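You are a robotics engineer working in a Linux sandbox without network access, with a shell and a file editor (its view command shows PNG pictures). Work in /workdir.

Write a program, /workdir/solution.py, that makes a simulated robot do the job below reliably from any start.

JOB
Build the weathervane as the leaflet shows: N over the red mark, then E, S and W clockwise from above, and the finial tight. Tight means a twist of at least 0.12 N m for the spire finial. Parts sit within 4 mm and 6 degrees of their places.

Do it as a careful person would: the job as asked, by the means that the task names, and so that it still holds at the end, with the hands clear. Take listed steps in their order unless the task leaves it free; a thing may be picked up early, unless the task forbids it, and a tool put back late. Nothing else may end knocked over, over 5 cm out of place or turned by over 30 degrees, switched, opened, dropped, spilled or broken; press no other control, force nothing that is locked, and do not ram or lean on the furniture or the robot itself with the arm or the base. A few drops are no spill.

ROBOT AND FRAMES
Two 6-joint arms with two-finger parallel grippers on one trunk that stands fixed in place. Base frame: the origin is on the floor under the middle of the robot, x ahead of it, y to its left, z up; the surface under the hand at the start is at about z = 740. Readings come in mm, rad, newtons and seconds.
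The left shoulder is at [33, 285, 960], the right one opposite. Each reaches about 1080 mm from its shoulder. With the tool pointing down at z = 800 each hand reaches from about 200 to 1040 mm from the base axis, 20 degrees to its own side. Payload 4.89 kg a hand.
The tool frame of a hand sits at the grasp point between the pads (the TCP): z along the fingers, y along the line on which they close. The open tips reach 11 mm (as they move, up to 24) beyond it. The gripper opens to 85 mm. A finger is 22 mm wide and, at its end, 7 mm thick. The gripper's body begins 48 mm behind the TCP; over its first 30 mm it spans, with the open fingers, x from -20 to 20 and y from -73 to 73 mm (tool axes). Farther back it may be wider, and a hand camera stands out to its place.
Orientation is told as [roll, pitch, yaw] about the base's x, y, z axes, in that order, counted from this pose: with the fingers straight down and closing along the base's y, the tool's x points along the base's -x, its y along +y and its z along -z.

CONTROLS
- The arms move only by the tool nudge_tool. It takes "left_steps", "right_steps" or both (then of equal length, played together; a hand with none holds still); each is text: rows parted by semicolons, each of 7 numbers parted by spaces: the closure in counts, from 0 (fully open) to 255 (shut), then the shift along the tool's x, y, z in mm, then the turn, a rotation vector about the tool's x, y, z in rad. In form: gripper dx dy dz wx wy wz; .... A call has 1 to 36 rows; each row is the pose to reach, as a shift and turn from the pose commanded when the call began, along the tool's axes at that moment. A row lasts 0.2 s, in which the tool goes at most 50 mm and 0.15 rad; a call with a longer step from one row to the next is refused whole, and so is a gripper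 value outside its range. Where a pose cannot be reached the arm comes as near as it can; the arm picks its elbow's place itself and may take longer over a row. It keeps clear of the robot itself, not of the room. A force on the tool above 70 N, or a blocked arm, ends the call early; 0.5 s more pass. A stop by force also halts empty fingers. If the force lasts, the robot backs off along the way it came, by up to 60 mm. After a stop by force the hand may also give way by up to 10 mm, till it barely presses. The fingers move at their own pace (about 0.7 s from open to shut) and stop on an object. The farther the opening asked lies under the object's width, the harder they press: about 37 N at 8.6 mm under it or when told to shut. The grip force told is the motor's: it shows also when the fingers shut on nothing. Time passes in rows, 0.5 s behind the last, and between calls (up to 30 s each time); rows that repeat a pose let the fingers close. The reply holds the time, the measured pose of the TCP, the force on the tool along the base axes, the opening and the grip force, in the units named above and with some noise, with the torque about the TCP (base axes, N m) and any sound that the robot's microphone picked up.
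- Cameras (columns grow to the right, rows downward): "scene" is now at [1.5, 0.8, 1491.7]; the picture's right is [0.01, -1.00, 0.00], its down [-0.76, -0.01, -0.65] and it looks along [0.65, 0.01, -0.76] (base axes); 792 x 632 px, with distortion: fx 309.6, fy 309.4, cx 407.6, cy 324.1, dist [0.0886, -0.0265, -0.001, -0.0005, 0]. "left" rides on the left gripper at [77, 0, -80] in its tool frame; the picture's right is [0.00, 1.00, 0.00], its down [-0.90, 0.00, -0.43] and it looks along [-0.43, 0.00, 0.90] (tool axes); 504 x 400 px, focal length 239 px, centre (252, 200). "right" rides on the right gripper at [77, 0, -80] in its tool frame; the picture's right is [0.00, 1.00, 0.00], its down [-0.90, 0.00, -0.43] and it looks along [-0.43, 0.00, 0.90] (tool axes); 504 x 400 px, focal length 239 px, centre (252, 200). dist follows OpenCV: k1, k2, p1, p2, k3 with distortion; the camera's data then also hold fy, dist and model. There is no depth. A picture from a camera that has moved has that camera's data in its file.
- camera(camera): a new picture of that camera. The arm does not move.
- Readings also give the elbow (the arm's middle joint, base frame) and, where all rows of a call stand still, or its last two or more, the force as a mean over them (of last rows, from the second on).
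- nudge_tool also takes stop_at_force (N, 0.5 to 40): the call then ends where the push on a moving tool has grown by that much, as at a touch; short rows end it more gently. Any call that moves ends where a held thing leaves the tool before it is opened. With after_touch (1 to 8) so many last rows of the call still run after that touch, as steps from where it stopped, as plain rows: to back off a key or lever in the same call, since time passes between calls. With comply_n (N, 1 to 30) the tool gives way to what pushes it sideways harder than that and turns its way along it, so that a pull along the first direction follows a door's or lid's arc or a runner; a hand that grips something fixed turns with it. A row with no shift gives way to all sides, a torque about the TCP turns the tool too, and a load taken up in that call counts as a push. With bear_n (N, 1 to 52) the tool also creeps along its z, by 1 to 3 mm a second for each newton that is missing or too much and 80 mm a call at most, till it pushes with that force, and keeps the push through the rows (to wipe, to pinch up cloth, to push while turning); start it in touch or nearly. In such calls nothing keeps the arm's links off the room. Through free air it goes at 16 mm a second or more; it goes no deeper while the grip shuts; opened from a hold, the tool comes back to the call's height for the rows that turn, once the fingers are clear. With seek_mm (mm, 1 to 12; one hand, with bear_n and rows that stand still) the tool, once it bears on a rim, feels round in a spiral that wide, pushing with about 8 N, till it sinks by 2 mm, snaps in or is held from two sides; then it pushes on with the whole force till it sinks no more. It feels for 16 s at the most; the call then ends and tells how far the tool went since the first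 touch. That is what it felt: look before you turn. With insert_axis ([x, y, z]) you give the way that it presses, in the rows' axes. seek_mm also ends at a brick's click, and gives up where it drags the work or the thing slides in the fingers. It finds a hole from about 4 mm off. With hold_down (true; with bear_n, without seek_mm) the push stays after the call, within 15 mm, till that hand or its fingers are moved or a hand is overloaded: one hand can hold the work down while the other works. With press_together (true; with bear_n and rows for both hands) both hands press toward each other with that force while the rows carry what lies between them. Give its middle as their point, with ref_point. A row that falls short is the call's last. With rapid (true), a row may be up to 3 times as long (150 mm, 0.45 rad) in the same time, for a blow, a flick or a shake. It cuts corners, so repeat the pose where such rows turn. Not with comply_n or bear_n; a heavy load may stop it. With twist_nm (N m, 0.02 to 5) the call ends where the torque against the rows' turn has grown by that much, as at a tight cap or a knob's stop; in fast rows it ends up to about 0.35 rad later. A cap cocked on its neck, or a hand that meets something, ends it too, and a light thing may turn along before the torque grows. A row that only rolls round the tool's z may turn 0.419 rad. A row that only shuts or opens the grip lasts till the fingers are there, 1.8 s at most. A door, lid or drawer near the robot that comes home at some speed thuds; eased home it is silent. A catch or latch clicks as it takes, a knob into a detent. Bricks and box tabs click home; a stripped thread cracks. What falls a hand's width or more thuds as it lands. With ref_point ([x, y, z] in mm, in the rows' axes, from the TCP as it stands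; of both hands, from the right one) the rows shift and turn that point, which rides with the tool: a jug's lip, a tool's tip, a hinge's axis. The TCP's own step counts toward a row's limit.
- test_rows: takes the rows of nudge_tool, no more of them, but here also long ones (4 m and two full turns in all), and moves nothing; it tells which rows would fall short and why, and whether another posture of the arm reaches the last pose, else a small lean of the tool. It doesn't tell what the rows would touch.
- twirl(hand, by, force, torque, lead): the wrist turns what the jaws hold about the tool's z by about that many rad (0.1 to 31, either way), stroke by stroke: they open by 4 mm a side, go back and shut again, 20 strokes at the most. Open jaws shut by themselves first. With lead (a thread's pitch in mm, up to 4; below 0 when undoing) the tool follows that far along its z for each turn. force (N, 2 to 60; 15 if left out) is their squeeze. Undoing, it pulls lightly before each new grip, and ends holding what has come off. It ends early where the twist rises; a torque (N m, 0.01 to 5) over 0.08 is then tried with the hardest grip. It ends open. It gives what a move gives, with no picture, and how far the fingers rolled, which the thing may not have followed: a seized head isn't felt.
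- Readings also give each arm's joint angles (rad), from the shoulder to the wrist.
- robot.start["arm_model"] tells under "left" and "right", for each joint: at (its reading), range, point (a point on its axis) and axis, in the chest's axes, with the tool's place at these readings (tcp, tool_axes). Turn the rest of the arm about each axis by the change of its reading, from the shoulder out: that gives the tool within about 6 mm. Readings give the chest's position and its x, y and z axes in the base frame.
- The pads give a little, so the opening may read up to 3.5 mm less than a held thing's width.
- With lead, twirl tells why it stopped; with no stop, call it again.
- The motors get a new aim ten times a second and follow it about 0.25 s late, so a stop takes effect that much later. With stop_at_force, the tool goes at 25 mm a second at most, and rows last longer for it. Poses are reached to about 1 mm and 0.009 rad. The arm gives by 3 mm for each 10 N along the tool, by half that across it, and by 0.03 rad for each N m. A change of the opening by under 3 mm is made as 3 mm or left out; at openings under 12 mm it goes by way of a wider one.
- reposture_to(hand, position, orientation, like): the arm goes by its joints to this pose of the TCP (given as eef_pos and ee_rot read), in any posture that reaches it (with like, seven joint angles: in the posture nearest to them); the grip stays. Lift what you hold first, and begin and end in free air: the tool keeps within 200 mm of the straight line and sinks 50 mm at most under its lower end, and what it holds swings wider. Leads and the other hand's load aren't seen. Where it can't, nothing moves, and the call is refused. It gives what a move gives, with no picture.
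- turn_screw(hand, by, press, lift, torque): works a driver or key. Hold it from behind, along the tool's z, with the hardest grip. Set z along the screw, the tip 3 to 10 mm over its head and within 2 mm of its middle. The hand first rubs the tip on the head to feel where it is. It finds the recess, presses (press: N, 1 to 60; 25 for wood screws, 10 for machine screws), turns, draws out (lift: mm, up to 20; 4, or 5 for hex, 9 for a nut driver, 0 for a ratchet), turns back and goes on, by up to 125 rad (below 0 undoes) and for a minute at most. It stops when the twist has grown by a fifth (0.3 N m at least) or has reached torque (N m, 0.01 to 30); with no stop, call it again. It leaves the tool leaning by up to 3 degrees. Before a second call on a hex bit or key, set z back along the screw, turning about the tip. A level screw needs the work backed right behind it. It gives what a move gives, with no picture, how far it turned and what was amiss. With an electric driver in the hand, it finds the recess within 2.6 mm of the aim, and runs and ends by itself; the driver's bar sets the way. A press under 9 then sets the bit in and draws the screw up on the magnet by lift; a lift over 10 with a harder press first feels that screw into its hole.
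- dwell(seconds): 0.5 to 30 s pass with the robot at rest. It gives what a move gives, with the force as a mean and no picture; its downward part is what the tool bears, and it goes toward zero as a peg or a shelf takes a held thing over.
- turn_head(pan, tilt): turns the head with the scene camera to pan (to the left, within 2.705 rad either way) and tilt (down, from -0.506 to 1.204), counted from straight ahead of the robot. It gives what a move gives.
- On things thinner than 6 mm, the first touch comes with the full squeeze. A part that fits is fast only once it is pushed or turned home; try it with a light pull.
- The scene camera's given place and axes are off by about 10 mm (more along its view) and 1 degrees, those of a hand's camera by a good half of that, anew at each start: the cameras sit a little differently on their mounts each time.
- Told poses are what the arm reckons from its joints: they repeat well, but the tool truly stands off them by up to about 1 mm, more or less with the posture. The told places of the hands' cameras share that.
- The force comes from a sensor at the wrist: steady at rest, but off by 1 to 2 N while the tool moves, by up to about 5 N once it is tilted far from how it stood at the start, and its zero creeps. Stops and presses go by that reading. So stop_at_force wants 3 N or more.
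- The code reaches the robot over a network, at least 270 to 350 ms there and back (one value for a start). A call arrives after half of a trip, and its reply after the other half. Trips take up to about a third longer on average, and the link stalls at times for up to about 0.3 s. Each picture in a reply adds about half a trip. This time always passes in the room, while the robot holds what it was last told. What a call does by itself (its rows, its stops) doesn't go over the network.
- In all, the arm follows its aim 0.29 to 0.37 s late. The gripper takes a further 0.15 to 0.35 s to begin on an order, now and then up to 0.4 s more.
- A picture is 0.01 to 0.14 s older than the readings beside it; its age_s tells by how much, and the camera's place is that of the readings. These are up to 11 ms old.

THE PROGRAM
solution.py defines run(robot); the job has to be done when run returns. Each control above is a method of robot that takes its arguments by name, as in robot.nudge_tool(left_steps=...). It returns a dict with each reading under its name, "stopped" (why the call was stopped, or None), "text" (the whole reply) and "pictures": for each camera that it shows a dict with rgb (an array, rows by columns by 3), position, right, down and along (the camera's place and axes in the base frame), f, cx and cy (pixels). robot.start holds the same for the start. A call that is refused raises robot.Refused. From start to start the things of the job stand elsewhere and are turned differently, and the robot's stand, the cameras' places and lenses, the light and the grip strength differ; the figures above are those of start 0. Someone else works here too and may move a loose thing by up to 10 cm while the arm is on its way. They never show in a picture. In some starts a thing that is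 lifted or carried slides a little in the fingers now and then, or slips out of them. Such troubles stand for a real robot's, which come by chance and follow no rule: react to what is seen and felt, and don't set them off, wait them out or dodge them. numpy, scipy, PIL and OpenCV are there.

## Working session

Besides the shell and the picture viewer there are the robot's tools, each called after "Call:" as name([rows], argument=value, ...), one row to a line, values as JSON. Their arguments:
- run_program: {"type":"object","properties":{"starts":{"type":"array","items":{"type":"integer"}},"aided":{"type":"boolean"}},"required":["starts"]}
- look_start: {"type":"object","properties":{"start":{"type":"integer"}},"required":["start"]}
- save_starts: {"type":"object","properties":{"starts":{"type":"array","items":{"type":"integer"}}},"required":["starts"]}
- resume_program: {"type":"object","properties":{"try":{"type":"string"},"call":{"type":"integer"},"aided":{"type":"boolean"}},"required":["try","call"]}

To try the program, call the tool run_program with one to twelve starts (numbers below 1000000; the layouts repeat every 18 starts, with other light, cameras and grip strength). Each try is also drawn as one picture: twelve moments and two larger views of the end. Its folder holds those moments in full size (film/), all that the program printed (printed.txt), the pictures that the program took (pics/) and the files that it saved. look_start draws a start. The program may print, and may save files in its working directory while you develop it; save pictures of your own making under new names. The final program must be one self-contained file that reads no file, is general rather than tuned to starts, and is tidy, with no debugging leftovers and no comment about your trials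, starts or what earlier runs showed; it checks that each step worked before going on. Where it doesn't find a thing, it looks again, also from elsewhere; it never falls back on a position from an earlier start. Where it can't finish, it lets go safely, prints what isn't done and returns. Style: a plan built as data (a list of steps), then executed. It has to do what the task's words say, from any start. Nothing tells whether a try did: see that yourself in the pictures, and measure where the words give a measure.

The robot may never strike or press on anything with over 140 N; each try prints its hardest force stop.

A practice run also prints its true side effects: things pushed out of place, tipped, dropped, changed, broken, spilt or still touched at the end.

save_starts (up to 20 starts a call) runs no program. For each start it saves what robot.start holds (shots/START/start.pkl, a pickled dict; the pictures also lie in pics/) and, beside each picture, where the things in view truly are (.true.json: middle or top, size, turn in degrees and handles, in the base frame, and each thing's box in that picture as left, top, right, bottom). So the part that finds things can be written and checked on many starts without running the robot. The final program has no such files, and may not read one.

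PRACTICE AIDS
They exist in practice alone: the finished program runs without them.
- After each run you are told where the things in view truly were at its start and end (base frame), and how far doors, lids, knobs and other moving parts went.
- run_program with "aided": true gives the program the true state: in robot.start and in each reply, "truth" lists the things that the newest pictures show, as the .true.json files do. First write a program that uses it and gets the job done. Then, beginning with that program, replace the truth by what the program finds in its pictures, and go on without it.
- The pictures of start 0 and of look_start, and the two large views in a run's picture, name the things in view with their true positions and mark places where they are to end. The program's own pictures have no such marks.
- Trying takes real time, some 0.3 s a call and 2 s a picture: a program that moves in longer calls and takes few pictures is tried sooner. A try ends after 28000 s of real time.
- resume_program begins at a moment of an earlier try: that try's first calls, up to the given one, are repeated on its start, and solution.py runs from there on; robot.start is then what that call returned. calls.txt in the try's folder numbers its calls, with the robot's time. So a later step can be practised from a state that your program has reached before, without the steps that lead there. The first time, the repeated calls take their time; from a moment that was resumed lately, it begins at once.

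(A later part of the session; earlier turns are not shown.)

Call:
run_program(starts=[19,20,25,27,30,31,34,35], aided=true)

```text
start 19: the program ran to its end; ended at 150 s after 82 calls; force stops 0; side effects: none; picture: runs/008_start19/film.png
truly, at the start (base frame, mm): weathervane foot middle [558.0, -96.0, 850.0], turned 180.0 degrees; large globe middle [528.0, 195.0, 767.0], turned 35.0 degrees; compass hub middle [664.0, 364.0, 767.0], turned 81.0 degrees; small globe middle [636.0, 79.0, 758.0], turned 71.0 degrees; nylon bearing ring middle [698.0, 253.0, 774.0], turned -97.0 degrees; wind arrow middle [784.0, 252.0, 793.0], turned -97.0 degrees; north arm middle [708.0, -411.0, 789.0], turned -92.0 degrees; east arm middle [564.0, -279.0, 789.0], turned -92.0 degrees; south arm middle [558.0, -405.0, 789.0], turned -92.0 degrees; west arm middle [713.0, -287.0, 789.0], turned -92.0 degrees; spire finial middle [708.0, 43.0, 762.0], turned 33.0 degrees; letter board middle [636.0, -341.0, 758.0], turned -92.0 degrees; weathervane leaflet middle [896.0, -252.0, 873.0], turned -88.0 degrees; globe board middle [687.0, 247.0, 766.0], turned -97.0 degrees
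truly, at the end (base frame, mm): weathervane foot middle [558.0, -96.0, 850.0], turned 180.0 degrees; large globe middle [528.0, 195.0, 767.0], turned 35.0 degrees; compass hub middle [664.0, 364.0, 767.0], turned 81.0 degrees; small globe middle [636.0, 79.0, 758.0], turned 71.0 degrees; nylon bearing ring middle [698.0, 253.0, 774.0], turned -97.0 degrees; wind arrow middle [784.0, 252.0, 793.0], turned -97.0 degrees; north arm middle [708.0, -411.0, 789.0], turned -92.0 degrees; east arm middle [564.0, -279.0, 789.0], turned -92.0 degrees; south arm middle [558.0, -405.0, 789.0], turned -92.0 degrees; west arm middle [713.0, -287.0, 789.0], turned -92.0 degrees; spire finial middle [708.0, 43.0, 762.0], turned 33.0 degrees; globe board middle [687.0, 247.0, 766.0], turned -97.0 degrees; letter board middle [636.0, -341.0, 758.0], turned -92.0 degrees
no way left None
no way left None

start 20: the program ran to its end; ended at 144 s after 81 calls; force stops 0; side effects: none; picture: runs/008_start20/film.png
truly, at the start (base frame, mm): weathervane foot middle [821.0, 35.0, 850.0], turned -152.0 degrees; large globe middle [524.0, 49.0, 766.0], turned -110.0 degrees; compass hub middle [837.0, 228.0, 762.0], turned -95.0 degrees; small globe middle [862.0, 326.0, 758.0], turned -102.0 degrees; nylon bearing ring middle [691.0, 292.0, 774.0], turned -95.0 degrees; wind arrow middle [776.0, 295.0, 793.0], turned -95.0 degrees; north arm middle [692.0, -345.0, 789.0], turned -73.0 degrees; east arm middle [512.0, -267.0, 789.0], turned -73.0 degrees; south arm middle [548.0, -388.0, 789.0], turned -73.0 degrees; west arm middle [656.0, -226.0, 789.0], turned -73.0 degrees; spire finial middle [632.0, -21.0, 762.0], turned 126.0 degrees; globe board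 middle [680.0, 285.0, 766.0], turned -95.0 degrees; letter board middle [601.0, -302.0, 758.0], turned -73.0 degrees; weathervane leaflet middle [938.0, -379.0, 873.0], turned -91.0 degrees
truly, at the end (base frame, mm): weathervane foot middle [821.0, 35.0, 850.0], turned -152.0 degrees; large globe middle [524.0, 49.0, 766.0], turned -110.0 degrees; compass hub middle [837.0, 228.0, 762.0], turned -95.0 degrees; small globe middle [862.0, 326.0, 758.0], turned -102.0 degrees; nylon bearing ring middle [691.0, 292.0, 774.0], turned -95.0 degrees; wind arrow middle [776.0, 295.0, 793.0], turned -95.0 degrees; north arm middle [692.0, -345.0, 789.0], turned -73.0 degrees; east arm middle [512.0, -267.0, 789.0], turned -73.0 degrees; south arm middle [548.0, -388.0, 789.0], turned -73.0 degrees; west arm middle [656.0, -226.0, 789.0], turned -73.0 degrees; spire finial middle [632.0, -21.0, 762.0], turned 126.0 degrees; globe board middle [680.0, 285.0, 766.0], turned -95.0 degrees; letter board middle [601.0, -302.0, 758.0], turned -73.0 degrees
no way left None
no way left None
no way right foot

start 25: the program ran to its end; ended at 129 s after 73 calls; force stops 0; side effects: none; picture: runs/008_start25/film.png
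truly, at the start (base frame, mm): weathervane foot middle [846.0, -99.0, 850.0], turned 173.0 degrees; large globe middle [640.0, -103.0, 766.0], turned 54.0 degrees; compass hub middle [732.0, 89.0, 753.0], turned 129.0 degrees; small globe middle [956.0, 74.0, 758.0], turned 87.0 degrees; nylon bearing ring middle [887.0, 193.0, 774.0], turned -73.0 degrees; wind arrow middle [965.0, 228.0, 793.0], turned -73.0 degrees; north arm middle [764.0, -499.0, 789.0], turned -118.0 degrees; east arm middle [690.0, -318.0, 789.0], turned -118.0 degrees; south arm middle [631.0, -429.0, 789.0], turned -118.0 degrees; west arm middle [822.0, -390.0, 789.0], turned -118.0 degrees; spire finial middle [638.0, 130.0, 762.0], turned 101.0 degrees; letter board middle [729.0, -405.0, 758.0], turned -118.0 degrees
truly, at the end (base frame, mm): weathervane foot middle [846.0, -99.0, 850.0], turned 173.0 degrees; large globe middle [640.0, -103.0, 766.0], turned 54.0 degrees; compass hub middle [732.0, 89.0, 753.0], turned 129.0 degrees; small globe middle [956.0, 74.0, 758.0], turned 87.0 degrees; nylon bearing ring middle [887.0, 193.0, 774.0], turned -73.0 degrees; wind arrow middle [965.0, 228.0, 793.0], turned -73.0 degrees; north arm middle [764.0, -499.0, 789.0], turned -118.0 degrees; east arm middle [690.0, -318.0, 789.0], turned -118.0 degrees; south arm middle [631.0, -429.0, 789.0], turned -118.0 degrees; west arm middle [822.0, -390.0, 789.0], turned -118.0 degrees; spire finial middle [638.0, 130.0, 762.0], turned 101.0 degrees; globe board middle [879.0, 183.0, 766.0], turned -73.0 degrees
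no way left None
no way left foot
no way left foot
no way left foot
no way left small globe
no way left None

start 27: the program ran to its end; ended at 142 s after 77 calls; force stops 0; side effects: none; picture: runs/008_start27/film.png
truly, at the start (base frame, mm): weathervane foot middle [536.0, -70.0, 850.0], turned 172.0 degrees; large globe middle [619.0, 354.0, 784.0], turned 142.0 degrees; compass hub middle [553.0, 164.0, 753.0], turned -97.0 degrees; small globe middle [917.0, 248.0, 758.0], turned 100.0 degrees; nylon bearing ring middle [740.0, 275.0, 774.0], turned -90.0 degrees; wind arrow middle [825.0, 286.0, 793.0], turned -90.0 degrees; north arm middle [832.0, -327.0, 789.0], turned -91.0 degrees; east arm middle [685.0, -197.0, 789.0], turned -91.0 degrees; south arm middle [682.0, -323.0, 789.0], turned -91.0 degrees; west arm middle [835.0, -203.0, 789.0], turned -91.0 degrees; spire finial middle [612.0, -444.0, 762.0], turned 87.0 degrees; globe board middle [730.0, 268.0, 766.0], turned -90.0 degrees; letter board middle [759.0, -258.0, 758.0], turned -91.0 degrees
truly, at the end (base frame, mm): weathervane foot middle [536.0, -70.0, 850.0], turned 172.0 degrees; large globe middle [619.0, 354.0, 784.0], turned 142.0 degrees; compass hub middle [553.0, 164.0, 753.0], turned -97.0 degrees; small globe middle [917.0, 248.0, 758.0], turned 100.0 degrees; nylon bearing ring middle [740.0, 275.0, 774.0], turned -90.0 degrees; wind arrow middle [825.0, 286.0, 793.0], turned -90.0 degrees; north arm middle [832.0, -327.0, 789.0], turned -91.0 degrees; east arm middle [685.0, -197.0, 789.0], turned -91.0 degrees; south arm middle [682.0, -323.0, 789.0], turned -91.0 degrees; west arm middle [835.0, -203.0, 789.0], turned -91.0 degrees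; spire finial middle [612.0, -444.0, 762.0], turned 87.0 degrees; globe board middle [730.0, 268.0, 766.0], turned -90.0 degrees
no way left None
no way left small globe
no way left spire finial
no way left spire finial
no way left None

start 30: the program ran to its end; ended at 152 s after 80 calls; force stops 0; side effects: none; picture: runs/008_start30/film.png
truly, at the start (base frame, mm): weathervane foot middle [689.0, 57.0, 850.0], turned 8.0 degrees; large globe middle [441.0, -24.0, 766.0], turned -150.0 degrees; compass hub middle [415.0, 266.0, 753.0], turned -139.0 degrees; small globe middle [497.0, 486.0, 776.0], turned 45.0 degrees; nylon bearing ring middle [592.0, 402.0, 774.0], turned -96.0 degrees; wind arrow middle [677.0, 404.0, 793.0], turned -96.0 degrees; north arm middle [728.0, -261.0, 789.0], turned -80.0 degrees; east arm middle [559.0, -163.0, 789.0], turned -80.0 degrees; south arm middle [581.0, -287.0, 789.0], turned -80.0 degrees; west arm middle [707.0, -139.0, 789.0], turned -80.0 degrees; spire finial middle [571.0, 236.0, 762.0], turned -119.0 degrees; letter board middle [643.0, -208.0, 758.0], turned -80.0 degrees; globe board middle [581.0, 396.0, 766.0], turned -96.0 degrees; weathervane leaflet middle [912.0, -206.0, 873.0], turned -97.0 degrees
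truly, at the end (base frame, mm): weathervane foot middle [689.0, 57.0, 850.0], turned 8.0 degrees; large globe middle [441.0, -24.0, 766.0], turned -150.0 degrees; compass hub middle [415.0, 266.0, 753.0], turned -139.0 degrees; small globe middle [497.0, 486.0, 776.0], turned 45.0 degrees; nylon bearing ring middle [592.0, 402.0, 774.0], turned -96.0 degrees; wind arrow middle [677.0, 404.0, 793.0], turned -96.0 degrees; north arm middle [728.0, -261.0, 789.0], turned -80.0 degrees; east arm middle [559.0, -163.0, 789.0], turned -80.0 degrees; south arm middle [581.0, -287.0, 789.0], turned -80.0 degrees; west arm middle [707.0, -139.0, 789.0], turned -80.0 degrees; spire finial middle [571.0, 236.0, 762.0], turned -119.0 degrees; globe board middle [581.0, 396.0, 766.0], turned -96.0 degrees
no way left None
no way left small globe
no way left None

start 31: the program ran to its end; ended at 150 s after 80 calls; force stops 0; side effects: none; picture: runs/008_start31/film.png
truly, at the start (base frame, mm): weathervane foot middle [462.0, -49.0, 850.0], turned 2.0 degrees; large globe middle [783.0, -76.0, 766.0], turned 71.0 degrees; compass hub middle [743.0, 90.0, 767.0], turned -107.0 degrees; small globe middle [669.0, -17.0, 758.0], turned -88.0 degrees; nylon bearing ring middle [770.0, 211.0, 774.0], turned -106.0 degrees; wind arrow middle [855.0, 198.0, 793.0], turned -106.0 degrees; north arm middle [712.0, -450.0, 789.0], turned -93.0 degrees; east arm middle [568.0, -317.0, 789.0], turned -93.0 degrees; south arm middle [562.0, -442.0, 789.0], turned -93.0 degrees; west arm middle [718.0, -326.0, 789.0], turned -93.0 degrees; spire finial middle [578.0, -122.0, 762.0], turned -89.0 degrees; letter board middle [640.0, -379.0, 758.0], turned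 -93.0 degrees; globe board middle [758.0, 207.0, 766.0], turned -106.0 degrees
truly, at the end (base frame, mm): weathervane foot middle [462.0, -49.0, 850.0], turned 2.0 degrees; large globe middle [783.0, -76.0, 766.0], turned 71.0 degrees; compass hub middle [743.0, 90.0, 767.0], turned -107.0 degrees; small globe middle [669.0, -17.0, 758.0], turned -88.0 degrees; nylon bearing ring middle [770.0, 211.0, 774.0], turned -106.0 degrees; wind arrow middle [855.0, 198.0, 793.0], turned -106.0 degrees; north arm middle [712.0, -450.0, 789.0], turned -93.0 degrees; east arm middle [568.0, -317.0, 789.0], turned -93.0 degrees; south arm middle [562.0, -442.0, 789.0], turned -93.0 degrees; west arm middle [718.0, -326.0, 789.0], turned -93.0 degrees; spire finial middle [578.0, -122.0, 762.0], turned -89.0 degrees; globe board middle [758.0, 207.0, 766.0], turned -106.0 degrees; letter board middle [640.0, -379.0, 758.0], turned -93.0 degrees
no way left None
no way left large globe
no way left None

start 34: the program ran to its end; ended at 162 s after 81 calls; force stops 0; side effects: none; picture: runs/008_start34/film.png
truly, at the start (base frame, mm): weathervane foot middle [552.0, 130.0, 850.0], turned -44.0 degrees; large globe middle [961.0, 156.0, 766.0], turned -167.0 degrees; compass hub middle [689.0, 358.0, 771.0], turned -130.0 degrees; small globe middle [704.0, 82.0, 758.0], turned 80.0 degrees; nylon bearing ring middle [810.0, 387.0, 774.0], turned -84.0 degrees; wind arrow middle [893.0, 406.0, 793.0], turned -84.0 degrees; north arm middle [848.0, -198.0, 789.0], turned -87.0 degrees; east arm middle [693.0, -79.0, 789.0], turned -87.0 degrees; south arm middle [698.0, -205.0, 789.0], turned -87.0 degrees; west arm middle [843.0, -74.0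, 789.0], turned -87.0 degrees; spire finial middle [684.0, -369.0, 762.0], turned 49.0 degrees; globe board middle [801.0, 379.0, 766.0], turned -84.0 degrees; letter board middle [770.0, -134.0, 758.0], turned -87.0 degrees
truly, at the end (base frame, mm): weathervane foot middle [552.0, 130.0, 850.0], turned -44.0 degrees; large globe middle [961.0, 156.0, 766.0], turned -167.0 degrees; compass hub middle [689.0, 358.0, 771.0], turned -130.0 degrees; small globe middle [704.0, 82.0, 758.0], turned 80.0 degrees; nylon bearing ring middle [810.0, 387.0, 774.0], turned -84.0 degrees; wind arrow middle [893.0, 406.0, 793.0], turned -84.0 degrees; north arm middle [848.0, -198.0, 789.0], turned -87.0 degrees; east arm middle [693.0, -79.0, 789.0], turned -87.0 degrees; south arm middle [698.0, -205.0, 789.0], turned -87.0 degrees; west arm middle [843.0, -74.0, 789.0], turned -87.0 degrees; spire finial middle [684.0, -369.0, 762.0], turned 49.0 degrees; globe board middle [801.0, 379.0, 766.0], turned -84.0 degrees
no way left None
no way left large globe
no way left spire finial
no way left None

start 35: the program ran to its end; ended at 127 s after 72 calls; force stops 0; side effects: none; picture: runs/008_start35/film.png
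truly, at the start (base frame, mm): weathervane foot middle [846.0, 30.0, 850.0], turned 97.0 degrees; large globe middle [738.0, 336.0, 784.0], turned 118.0 degrees; compass hub middle [476.0, 77.0, 753.0], turned -162.0 degrees; small globe middle [649.0, 367.0, 758.0], turned 47.0 degrees; nylon bearing ring middle [776.0, 282.0, 774.0], turned -73.0 degrees; wind arrow middle [855.0, 316.0, 793.0], turned -73.0 degrees; north arm middle [681.0, -238.0, 789.0], turned -57.0 degrees; east arm middle [487.0, -215.0, 789.0], turned -57.0 degrees; south arm middle [555.0, -320.0, 789.0], turned -57.0 degrees; west arm middle [613.0, -134.0, 789.0], turned -57.0 degrees; spire finial middle [574.0, 37.0, 762.0], turned -92.0 degrees; letter board middle [581.0, -222.0, 758.0], turned -57.0 degrees; weathervane leaflet middle [875.0, -367.0, 873.0], turned -87.0 degrees; globe board middle [769.0, 272.0, 766.0], turned -73.0 degrees
truly, at the end (base frame, mm): weathervane foot middle [846.0, 30.0, 850.0], turned 97.0 degrees; large globe middle [738.0, 336.0, 784.0], turned 118.0 degrees; compass hub middle [476.0, 77.0, 753.0], turned -162.0 degrees; small globe middle [649.0, 367.0, 758.0], turned 47.0 degrees; nylon bearing ring middle [776.0, 282.0, 774.0], turned -73.0 degrees; wind arrow middle [855.0, 316.0, 793.0], turned -73.0 degrees; north arm middle [681.0, -238.0, 789.0], turned -57.0 degrees; east arm middle [487.0, -215.0, 789.0], turned -57.0 degrees; south arm middle [555.0, -320.0, 789.0], turned -57.0 degrees; west arm middle [613.0, -134.0, 789.0], turned -57.0 degrees; spire finial middle [574.0, 37.0, 762.0], turned -92.0 degrees; globe board middle [769.0, 272.0, 766.0], turned -73.0 degrees; letter board middle [581.0, -222.0, 758.0], turned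 -57.0 degrees
no way left None
no way left foot
no way left None
no way right foot
no way right foot
no way right foot
```

```bash
cd /workdir; ls; ls dev; cat dev/s1_geometry.py
```

```text
dev
pics
runs
shots
solution.py
start0
common.py
e1.py
e2.py
e3.py
e4.py
s1_geometry.py
s2_shapes.py
s3_vision.py
s4_arm.py
show.py
xlib.py
"""Builds the weathervane in the leaflet's order.

Every thing on the table has a model made of convex solids. The hand cameras
are calibrated on the foot, the models are fitted to their pictures, and each
part is gripped, measured again in the fingers, lowered on to its seat by feel
and checked there. Lengths are in mm, angles in degrees unless named otherwise,
and poses are 4 x 4 matrices.
"""
from collections import namedtuple
from functools import cached_property
from itertools import product

import cv2
import numpy as np
from scipy.spatial import ConvexHull, cKDTree
from scipy.spatial.transform import Rotation

TABLE = 740.0
UP = np.array([0.0, 0.0, 1.0])


class Trouble(Exception):
    """A step went otherwise than it should."""


# ---------------------------------------------------------------- geometry

def pose(rotation=None, position=(0, 0, 0)):
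    result = np.eye(4)
    if rotation is not None:
        result[:3, :3] = rotation
    result[:3, 3] = position
    return result


def shift(x=0.0, y=0.0, z=0.0):
    return pose(None, (x, y, z))


def turn(axis, degrees):
    return pose(Rotation.from_euler(axis, degrees, degrees=True).as_matrix())


def screw(step):
    """The pose given by a shift and a rotation vector in rad."""
    return pose(Rotation.from_rotvec(step[3:]).as_matrix(), step[:3])


def unscrew(frame):
    return np.r_[frame[:3, 3], Rotation.from_matrix(frame[:3, :3]).as_rotvec()]


def inverse(frame):
    return pose(frame[:3, :3].T, -frame[:3, :3].T @ frame[:3, 3])


def carried(frame, points):
    return np.asarray(points) @ frame[:3, :3].T + frame[:3, 3]


def unit(vectors):
    return vectors / (np.linalg.norm(vectors, axis=-1, keepdims=True) + 1e-12)


def angle_between(a, b):
    return np.degrees(np.arccos(np.clip(unit(a) @ unit(b), -1, 1)))


def wrapped(degrees, period=360):
    return (degrees + period / 2) % period - period / 2


def heading(vector):
    return np.degrees(np.arctan2(vector[1], vector[0]))


def difference(a, b):
    """How far apart two poses are, in mm and in degrees."""
    step = unscrew(inverse(a) @ b)
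    return np.linalg.norm(step[:3]), np.degrees(np.linalg.norm(step[3:]))


def between(a, b, share):
    return a @ screw(share * unscrew(inverse(a) @ b))


def pointed(frame, axis):
    """The frame swung about its origin so that its z lies along the axis."""
    swing = unit(np.cross(frame[:3, 2], axis)) * np.radians(angle_between(frame[:3, 2], axis))
    return pose(Rotation.from_rotvec(swing).as_matrix() @ frame[:3, :3], frame[:3, 3])


def tool_pose(position, facing=0.0, slant=0.0):
    """Fingers down, then slanted towards the heading with the camera underneath."""
    return shift(*position) @ turn("z", facing) @ turn("y", 180 - slant)
```

```bash
cd /workdir/dev; cat s2_shapes.py; cat s3_vision.py
```

```text
# ---------------------------------------------------------------- shapes

class Solid:
    """A convex piece of one paint. The dark floor of a hole opens along `facing`."""

    def __init__(self, points, paint, facing=None):
        self.points = np.asarray(points, float)
        self.paint = paint
        self.facing = facing
        self.hull = ConvexHull(self.points)
        self.planes = np.unique(self.hull.equations.round(5), axis=0)
        self.middle = self.points.mean(0)
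        self.radius = np.linalg.norm(self.points - self.middle, axis=1).max()

    def placed(self, frame):
        facing = None if self.facing is None else frame[:3, :3] @ self.facing
        return Solid(carried(frame, self.points), self.paint, facing)

    def shows(self, eye):
        return self.facing is None or unit(eye - self.middle) @ self.facing > 0.6

    def entry(self, eye, rays):
        """The distance along each unit ray to the solid; infinite where the ray misses."""
        distance = np.full(len(rays), np.inf)
        near = np.linalg.norm(np.cross(rays, self.middle - eye), axis=1) < self.radius
        if near.any() and self.shows(eye):
            slope = rays[near] @ self.planes[:, :3].T
            cut = -(self.planes @ np.r_[eye, 1]) / np.where(slope == 0, 1e-12, slope)
            first = np.where(slope < 0, cut, 0).max(1)
            last = np.where(slope >= 0, cut, np.inf).min(1)
            sunk = 0 if self.facing is None else 6
            distance[near] = np.where(first < last, first - sunk, np.inf)
        return distance

    def surface(self, spacing):
        points = []
        for a, b, c in self.points[self.hull.simplices]:
            n = int(max(np.linalg.norm(d) for d in (a - b, b - c, c - a)) / spacing * 1.5) + 1
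            u, v = np.triu_indices(n + 1)
            points.append(a + np.outer(u / n, b - c) + np.outer(v / n, c - a))
        points = np.vstack(points)
        return points[np.unique(np.floor(points / spacing), axis=0, return_index=True)[1]]


class Shape:
    """A thing's solids, with its origin at the middle of its seating face and z up."""

    def __init__(self, solids, spacing=2.5):
        self.solids = solids
        self.spacing = spacing
        self.points = np.vstack([s.points for s in solids])
        self.boxes = np.array([(s.points.min(0), s.points.max(0)) for s in solids])

    @cached_property
    def surface(self):
        return np.vstack([s.surface(self.spacing) for s in self.solids if s.facing is None])


def box(xs, ys, zs, paint, facing=None):
    return Solid(list(product(xs, ys, zs)), paint, facing)


def square(half, zs, paint, facing=None):
    return box((-half, half), (-half, half), zs, paint, facing)


def lathe(profile, paint, facing=None, sides=24):
    """A solid of revolution about z, from (radius, height) pairs."""
    angles = np.arange(sides) * 2 * np.pi / sides
    return Solid([(r * np.cos(a), r * np.sin(a), z) for r, z in profile for a in angles], paint, facing)


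def post(radius, zs, paint, facing=None):
    return lathe([(radius, z) for z in zs], paint, facing)


def rod(radius, xs, z, paint):
    return post(radius, xs, paint).placed(shift(z=z) @ turn("y", 90))


def plate(outline, half, paint):
    """An upright sheet, from the (x, z) corners of its outline."""
    return Solid([(x, y, z) for x, z in outline for y in (-half, half)], paint)


def strokes(line, width, half, paint):
    """The upright sheets that draw a polyline of (x, z) points."""
    sheets = []
    for a, b in zip(np.array(line[:-1], float), np.array(line[1:], float)):
        side = unit(b - a)[::-1] * (width / 2, -width / 2)
        sheets.append(plate([a - side, a + side, b - side, b + side], half, paint))
    return sheets


def globe(radius, height, bore, sunk):
    rim = np.arcsin(height / 2 / radius)
    profile = [(radius * np.cos(a), height / 2 + radius * np.sin(a)) for a in np.linspace(-rim, rim, 15)]
    return Shape([lathe(profile, "copper", sides=32),
                  post(bore, (height - sunk - 0.1, height - sunk), "dark", UP),
                  post(bore, (sunk, sunk + 0.1), "dark", -UP)])


def foot_shape():
    def frustum(levels, paint):
        return Solid([(x * half, y * half, z) for half, z in levels for x in (-1, 1) for y in (-1, 1)], paint)
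    mark = [(x, y, z) for x, y in ((42.5, 18.2), (42.5, -18.2), (68, 0)) for z in (14, 14.5)]
    return Shape([frustum(((68.5, 0), (70, 1.5), (70, 12.4), (68.4, 14)), "dark"),
                  frustum(((40.4, 14), (12.1, 50)), "green"), Solid(mark, "red"),
                  square(4.5, (50, 126), "steel"), post(4, (126, 210.4), "steel"),
                  lathe([(2.8, 210.4), (2.8, 218.5), (1.8, MAST_TOP)], "steel")])


def hub_shape():
    spoke = [box((11, 26), (-3.5, 3.5), (0, 13), "brass"),
             square(6.5, (0, SOCKET_TOP), "brass").placed(shift(SOCKET_OUT)),
             square(3.4, (SOCKET_TOP - 2.1, SOCKET_TOP - 2), "dark", UP).placed(shift(SOCKET_OUT))]
    return Shape([post(12, (0, 26), "brass")]
                 + [s.placed(turn("z", a)) for a in (0, 90, 180, 270) for s in spoke])


def letter_shape(lines, paint):
    """A letter arm, with its origin at the root of the peg and x towards the letter."""
    return Shape([box((-5, 23), (-6, 6), (0, 12), "brass"), square(3, (-20, 0), "brass"),
                  box((23, 79.5), (-2.4, 2.4), (3, 9), "brass")]
                 + [s for line in lines for s in strokes(line, 5, 1.5, paint)])


def arrow_shape():
    feather = [(-x, 22.3 + side * z) for x, z in ((46, 0), (67, 14), (88, 19.5), (111.5, 16), (135, 0))
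               for side in (-1, 1)]
    return Shape([post(8.5, (0, 33.3), "brass"), post(4.3, (33.2, 33.3), "dark", UP),
                  rod(3, (-71, -8), 22.3, "copper"), rod(3, (8, 87), 22.3, "copper"),
                  plate([(81, 5.8), (81, 38.8), (126, 22.3)], 2, "orange"), plate(feather, 0.7, "green")])


def board_shape(half_x, half_y, pegs):
    return Shape([box((-half_x, half_x), (-half_y, half_y), (0, 18), "wood")]
                 + [peg.placed(shift(x, y, 18)) for x, y, peg in pegs], 4.0)


MAST_TOP = 219.5
SOCKET_OUT = 32.0
SOCKET_TOP = 20.0
LETTER_SOCKETS = [(x, y) for x in (-96, 29) for y in (-75, 75)]
RING_PEG, ARROW_PEG = (-7.5, 10), (-12.5, 95)

SHAPES = {
    "foot": foot_shape(),
    "large globe": globe(28, 52, 6.7, 2.2),
    "hub": hub_shape(),
    "N": letter_shape([[(51, 9), (51, 45), (77, 9), (77, 45)]], "red"),
    "E": letter_shape([[(51, 9), (51, 45)], [(51, 42.5), (79.5, 42.5)], [(51, 27), (74, 27)],
                       [(51, 11.5), (79.5, 11.5)]], "dark"),
    "S": letter_shape([[(78, 37.7), (72, 42.5), (56, 42.5), (51, 37), (51, 32), (56, 27), (72, 27),
                        (77, 22), (77, 17), (72, 11.5), (56, 11.5), (50, 16.3)]], "dark"),
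    "W": letter_shape([[(48, 45), (55.8, 9), (64, 37), (72.2, 9), (80, 45)]], "dark"),
    "small globe": globe(19.8, 36, 4.4, 2.4),
    "ring": Shape([post(11, (0, 12), "white")]),
    "arrow": arrow_shape(),
    "finial": Shape([lathe([(11.4, 0), (11.4, 12.5), (4, 18)], "brass"),
                     lathe([(3.5, 18), (7.2, 24.5), (0.7, 44)], "brass")]),
    "globe board": board_shape(102.5, 125, [(-43, -77, post(4, (0, 22), "wood")),
                                            (65, -85, post(6, (0, 22), "wood")),
                                            (57, -3, post(4, (0, 22), "wood")),
                                            (*RING_PEG, post(5, (0, 10), "wood")),
                                            (*ARROW_PEG, post(6, (0, 14), "wood"))]),
    "letter board": board_shape(120, 110, [(x, y, square(7.8, (0, 17.8), "wood")) for x, y in LETTER_SOCKETS]),
    "leaflet": Shape([Solid([(x, y + dy, z) for x in (-210, 210) for y, z in ((-96, 0), (38, 265))
                             for dy in (0, 3)], "white"),
                      Solid([(x, y, z) for x in (-170, 170) for y, z in ((-88, 0), (96, 0), (22, 215))],
                            "steel")], 8.0),
}
LETTERS = ("N", "E", "S", "W")
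GLOBES = ("large globe", "small globe")


# ---------------------------------------------------------------- pictures

class View:
    """A picture of a hand camera, with the hand's pose and opening at that moment."""

    def __init__(self, picture, camera, gap):
        self.rgb = picture["rgb"]
        self.told = pose(np.c_[picture["right"], picture["down"], picture["along"]], picture["position"])
        self.focal = picture["f"]
        self.centre = np.array([picture["cx"], picture["cy"]]) - 0.5
        self.camera = camera
        self.gap = gap

    @property
    def frame(self):
        return self.told @ self.camera.correction

    @property
    def tool(self):
        return self.told @ inverse(MOUNT)

    def project(self, local):
        """Pixels of points in the camera's frame."""
        return local[..., :2] / np.maximum(local[..., 2:], 5) * self.focal + self.centre

    def pixels(self, points):
        return self.project(carried(inverse(self.frame), points))

    def rays(self, pixels):
        local = np.c_[(np.atleast_2d(pixels) - self.centre) / self.focal, np.ones(len(np.atleast_2d(pixels)))]
        return unit(local) @ self.frame[:3, :3].T

    @cached_property
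    def smooth(self):
        return cv2.GaussianBlur(self.rgb.astype(np.float32), (0, 0), 0.6)


MOUNT = shift(77, 0, -80.4) @ turn("y", -25.49) @ turn("z", 90)


class Camera:
    def __init__(self):
        self.correction = np.eye(4)


def sample(image, pixels):
    return cv2.remap(image, pixels.astype(np.float32), None, cv2.INTER_CUBIC, borderMode=cv2.BORDER_REPLICATE)


def cast(view, scene, pixels):
    """For each pixel the distance to the first solid of the scene, and that solid."""
    rays = view.rays(pixels)
    depth, first = np.full(len(rays), np.inf), np.full(len(rays), None)
    for shape, frame in scene:
        eye, local = carried(inverse(frame), view.frame[:3, 3]), rays @ frame[:3, :3]
        for solid in shape.solids:
            entry = solid.entry(eye, local)
            first[entry < depth] = solid
            depth = np.minimum(depth, entry)
    return depth, first


Outline = namedtuple("Outline", "points pixels normals solids beyond where")


def outline(view, shape, frame, others=(), spacing=2.0):
    """Visible points of the shape's outlines, with their outward normals in the picture."""
    to_camera = inverse(view.frame) @ frame
    eye = inverse(to_camera)[:3, 3]
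    points, normals, solids, where = [], [], [], []
    for k, solid in enumerate(shape.solids):
        local = carried(to_camera, solid.points)
        if local[:, 2].min() < 10 or not solid.shows(eye):
            continue
        pixels = view.project(local)
        a = cv2.convexHull(pixels.astype(np.float32), returnPoints=False)[:, 0]
        b = np.roll(a, -1)
        lengths = np.linalg.norm(pixels[b] - pixels[a], axis=1)
        ends = np.cumsum(lengths)
        marks = np.arange(spacing / 2, ends[-1], max(spacing, ends[-1] / 250))
        edge = np.searchsorted(ends, marks)
        share = ((ends[edge] - marks) / lengths[edge])[:, None]
        points.append(solid.points[a[edge]] * share + solid.points[b[edge]] * (1 - share))
        normals.append(unit(pixels[b[edge]] - pixels[a[edge]])[:, ::-1] * (1, -1))
        solids += [solid] * len(edge)
        where.append(np.c_[np.full(len(edge), k), a[edge], b[edge], share])
    if not solids:
        return None
    points, normals, solids, where = np.vstack(points), np.vstack(normals), np.array(solids), np.vstack(where)
    pixels = view.project(carried(to_camera, points))
    scene = [(shape, frame), (hand_shape(round(view.gap)), view.tool), *others]
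    inner = cast(view, scene, pixels - 0.4 * normals)[1]
    depth, beyond = cast(view, scene, pixels + 2 * normals)
    beyond = np.array([s.paint if s else "" for s in beyond])
    holes = np.array([s.facing is not None for s in solids])
    keep = (inner == solids) & (beyond != [s.paint for s in solids])
    keep &= holes | (depth > np.linalg.norm(points - eye, axis=1) - 6)
    keep &= ((pixels > 3) & (pixels < np.array(view.rgb.shape[1::-1]) - 4)).all(1)
    return Outline(points[keep], pixels[keep], normals[keep], solids[keep], beyond[keep], where[keep]) if keep.any() else None


_HANDS = {}
def hand_shape(gap):
    if gap not in _HANDS:
        boxes = np.delete(hand_boxes(gap), (3, 4, 5), axis=0)
        _HANDS[gap] = Shape([Solid(c, "hand") for c in box_corners(boxes)])
    return _HANDS[gap]
```

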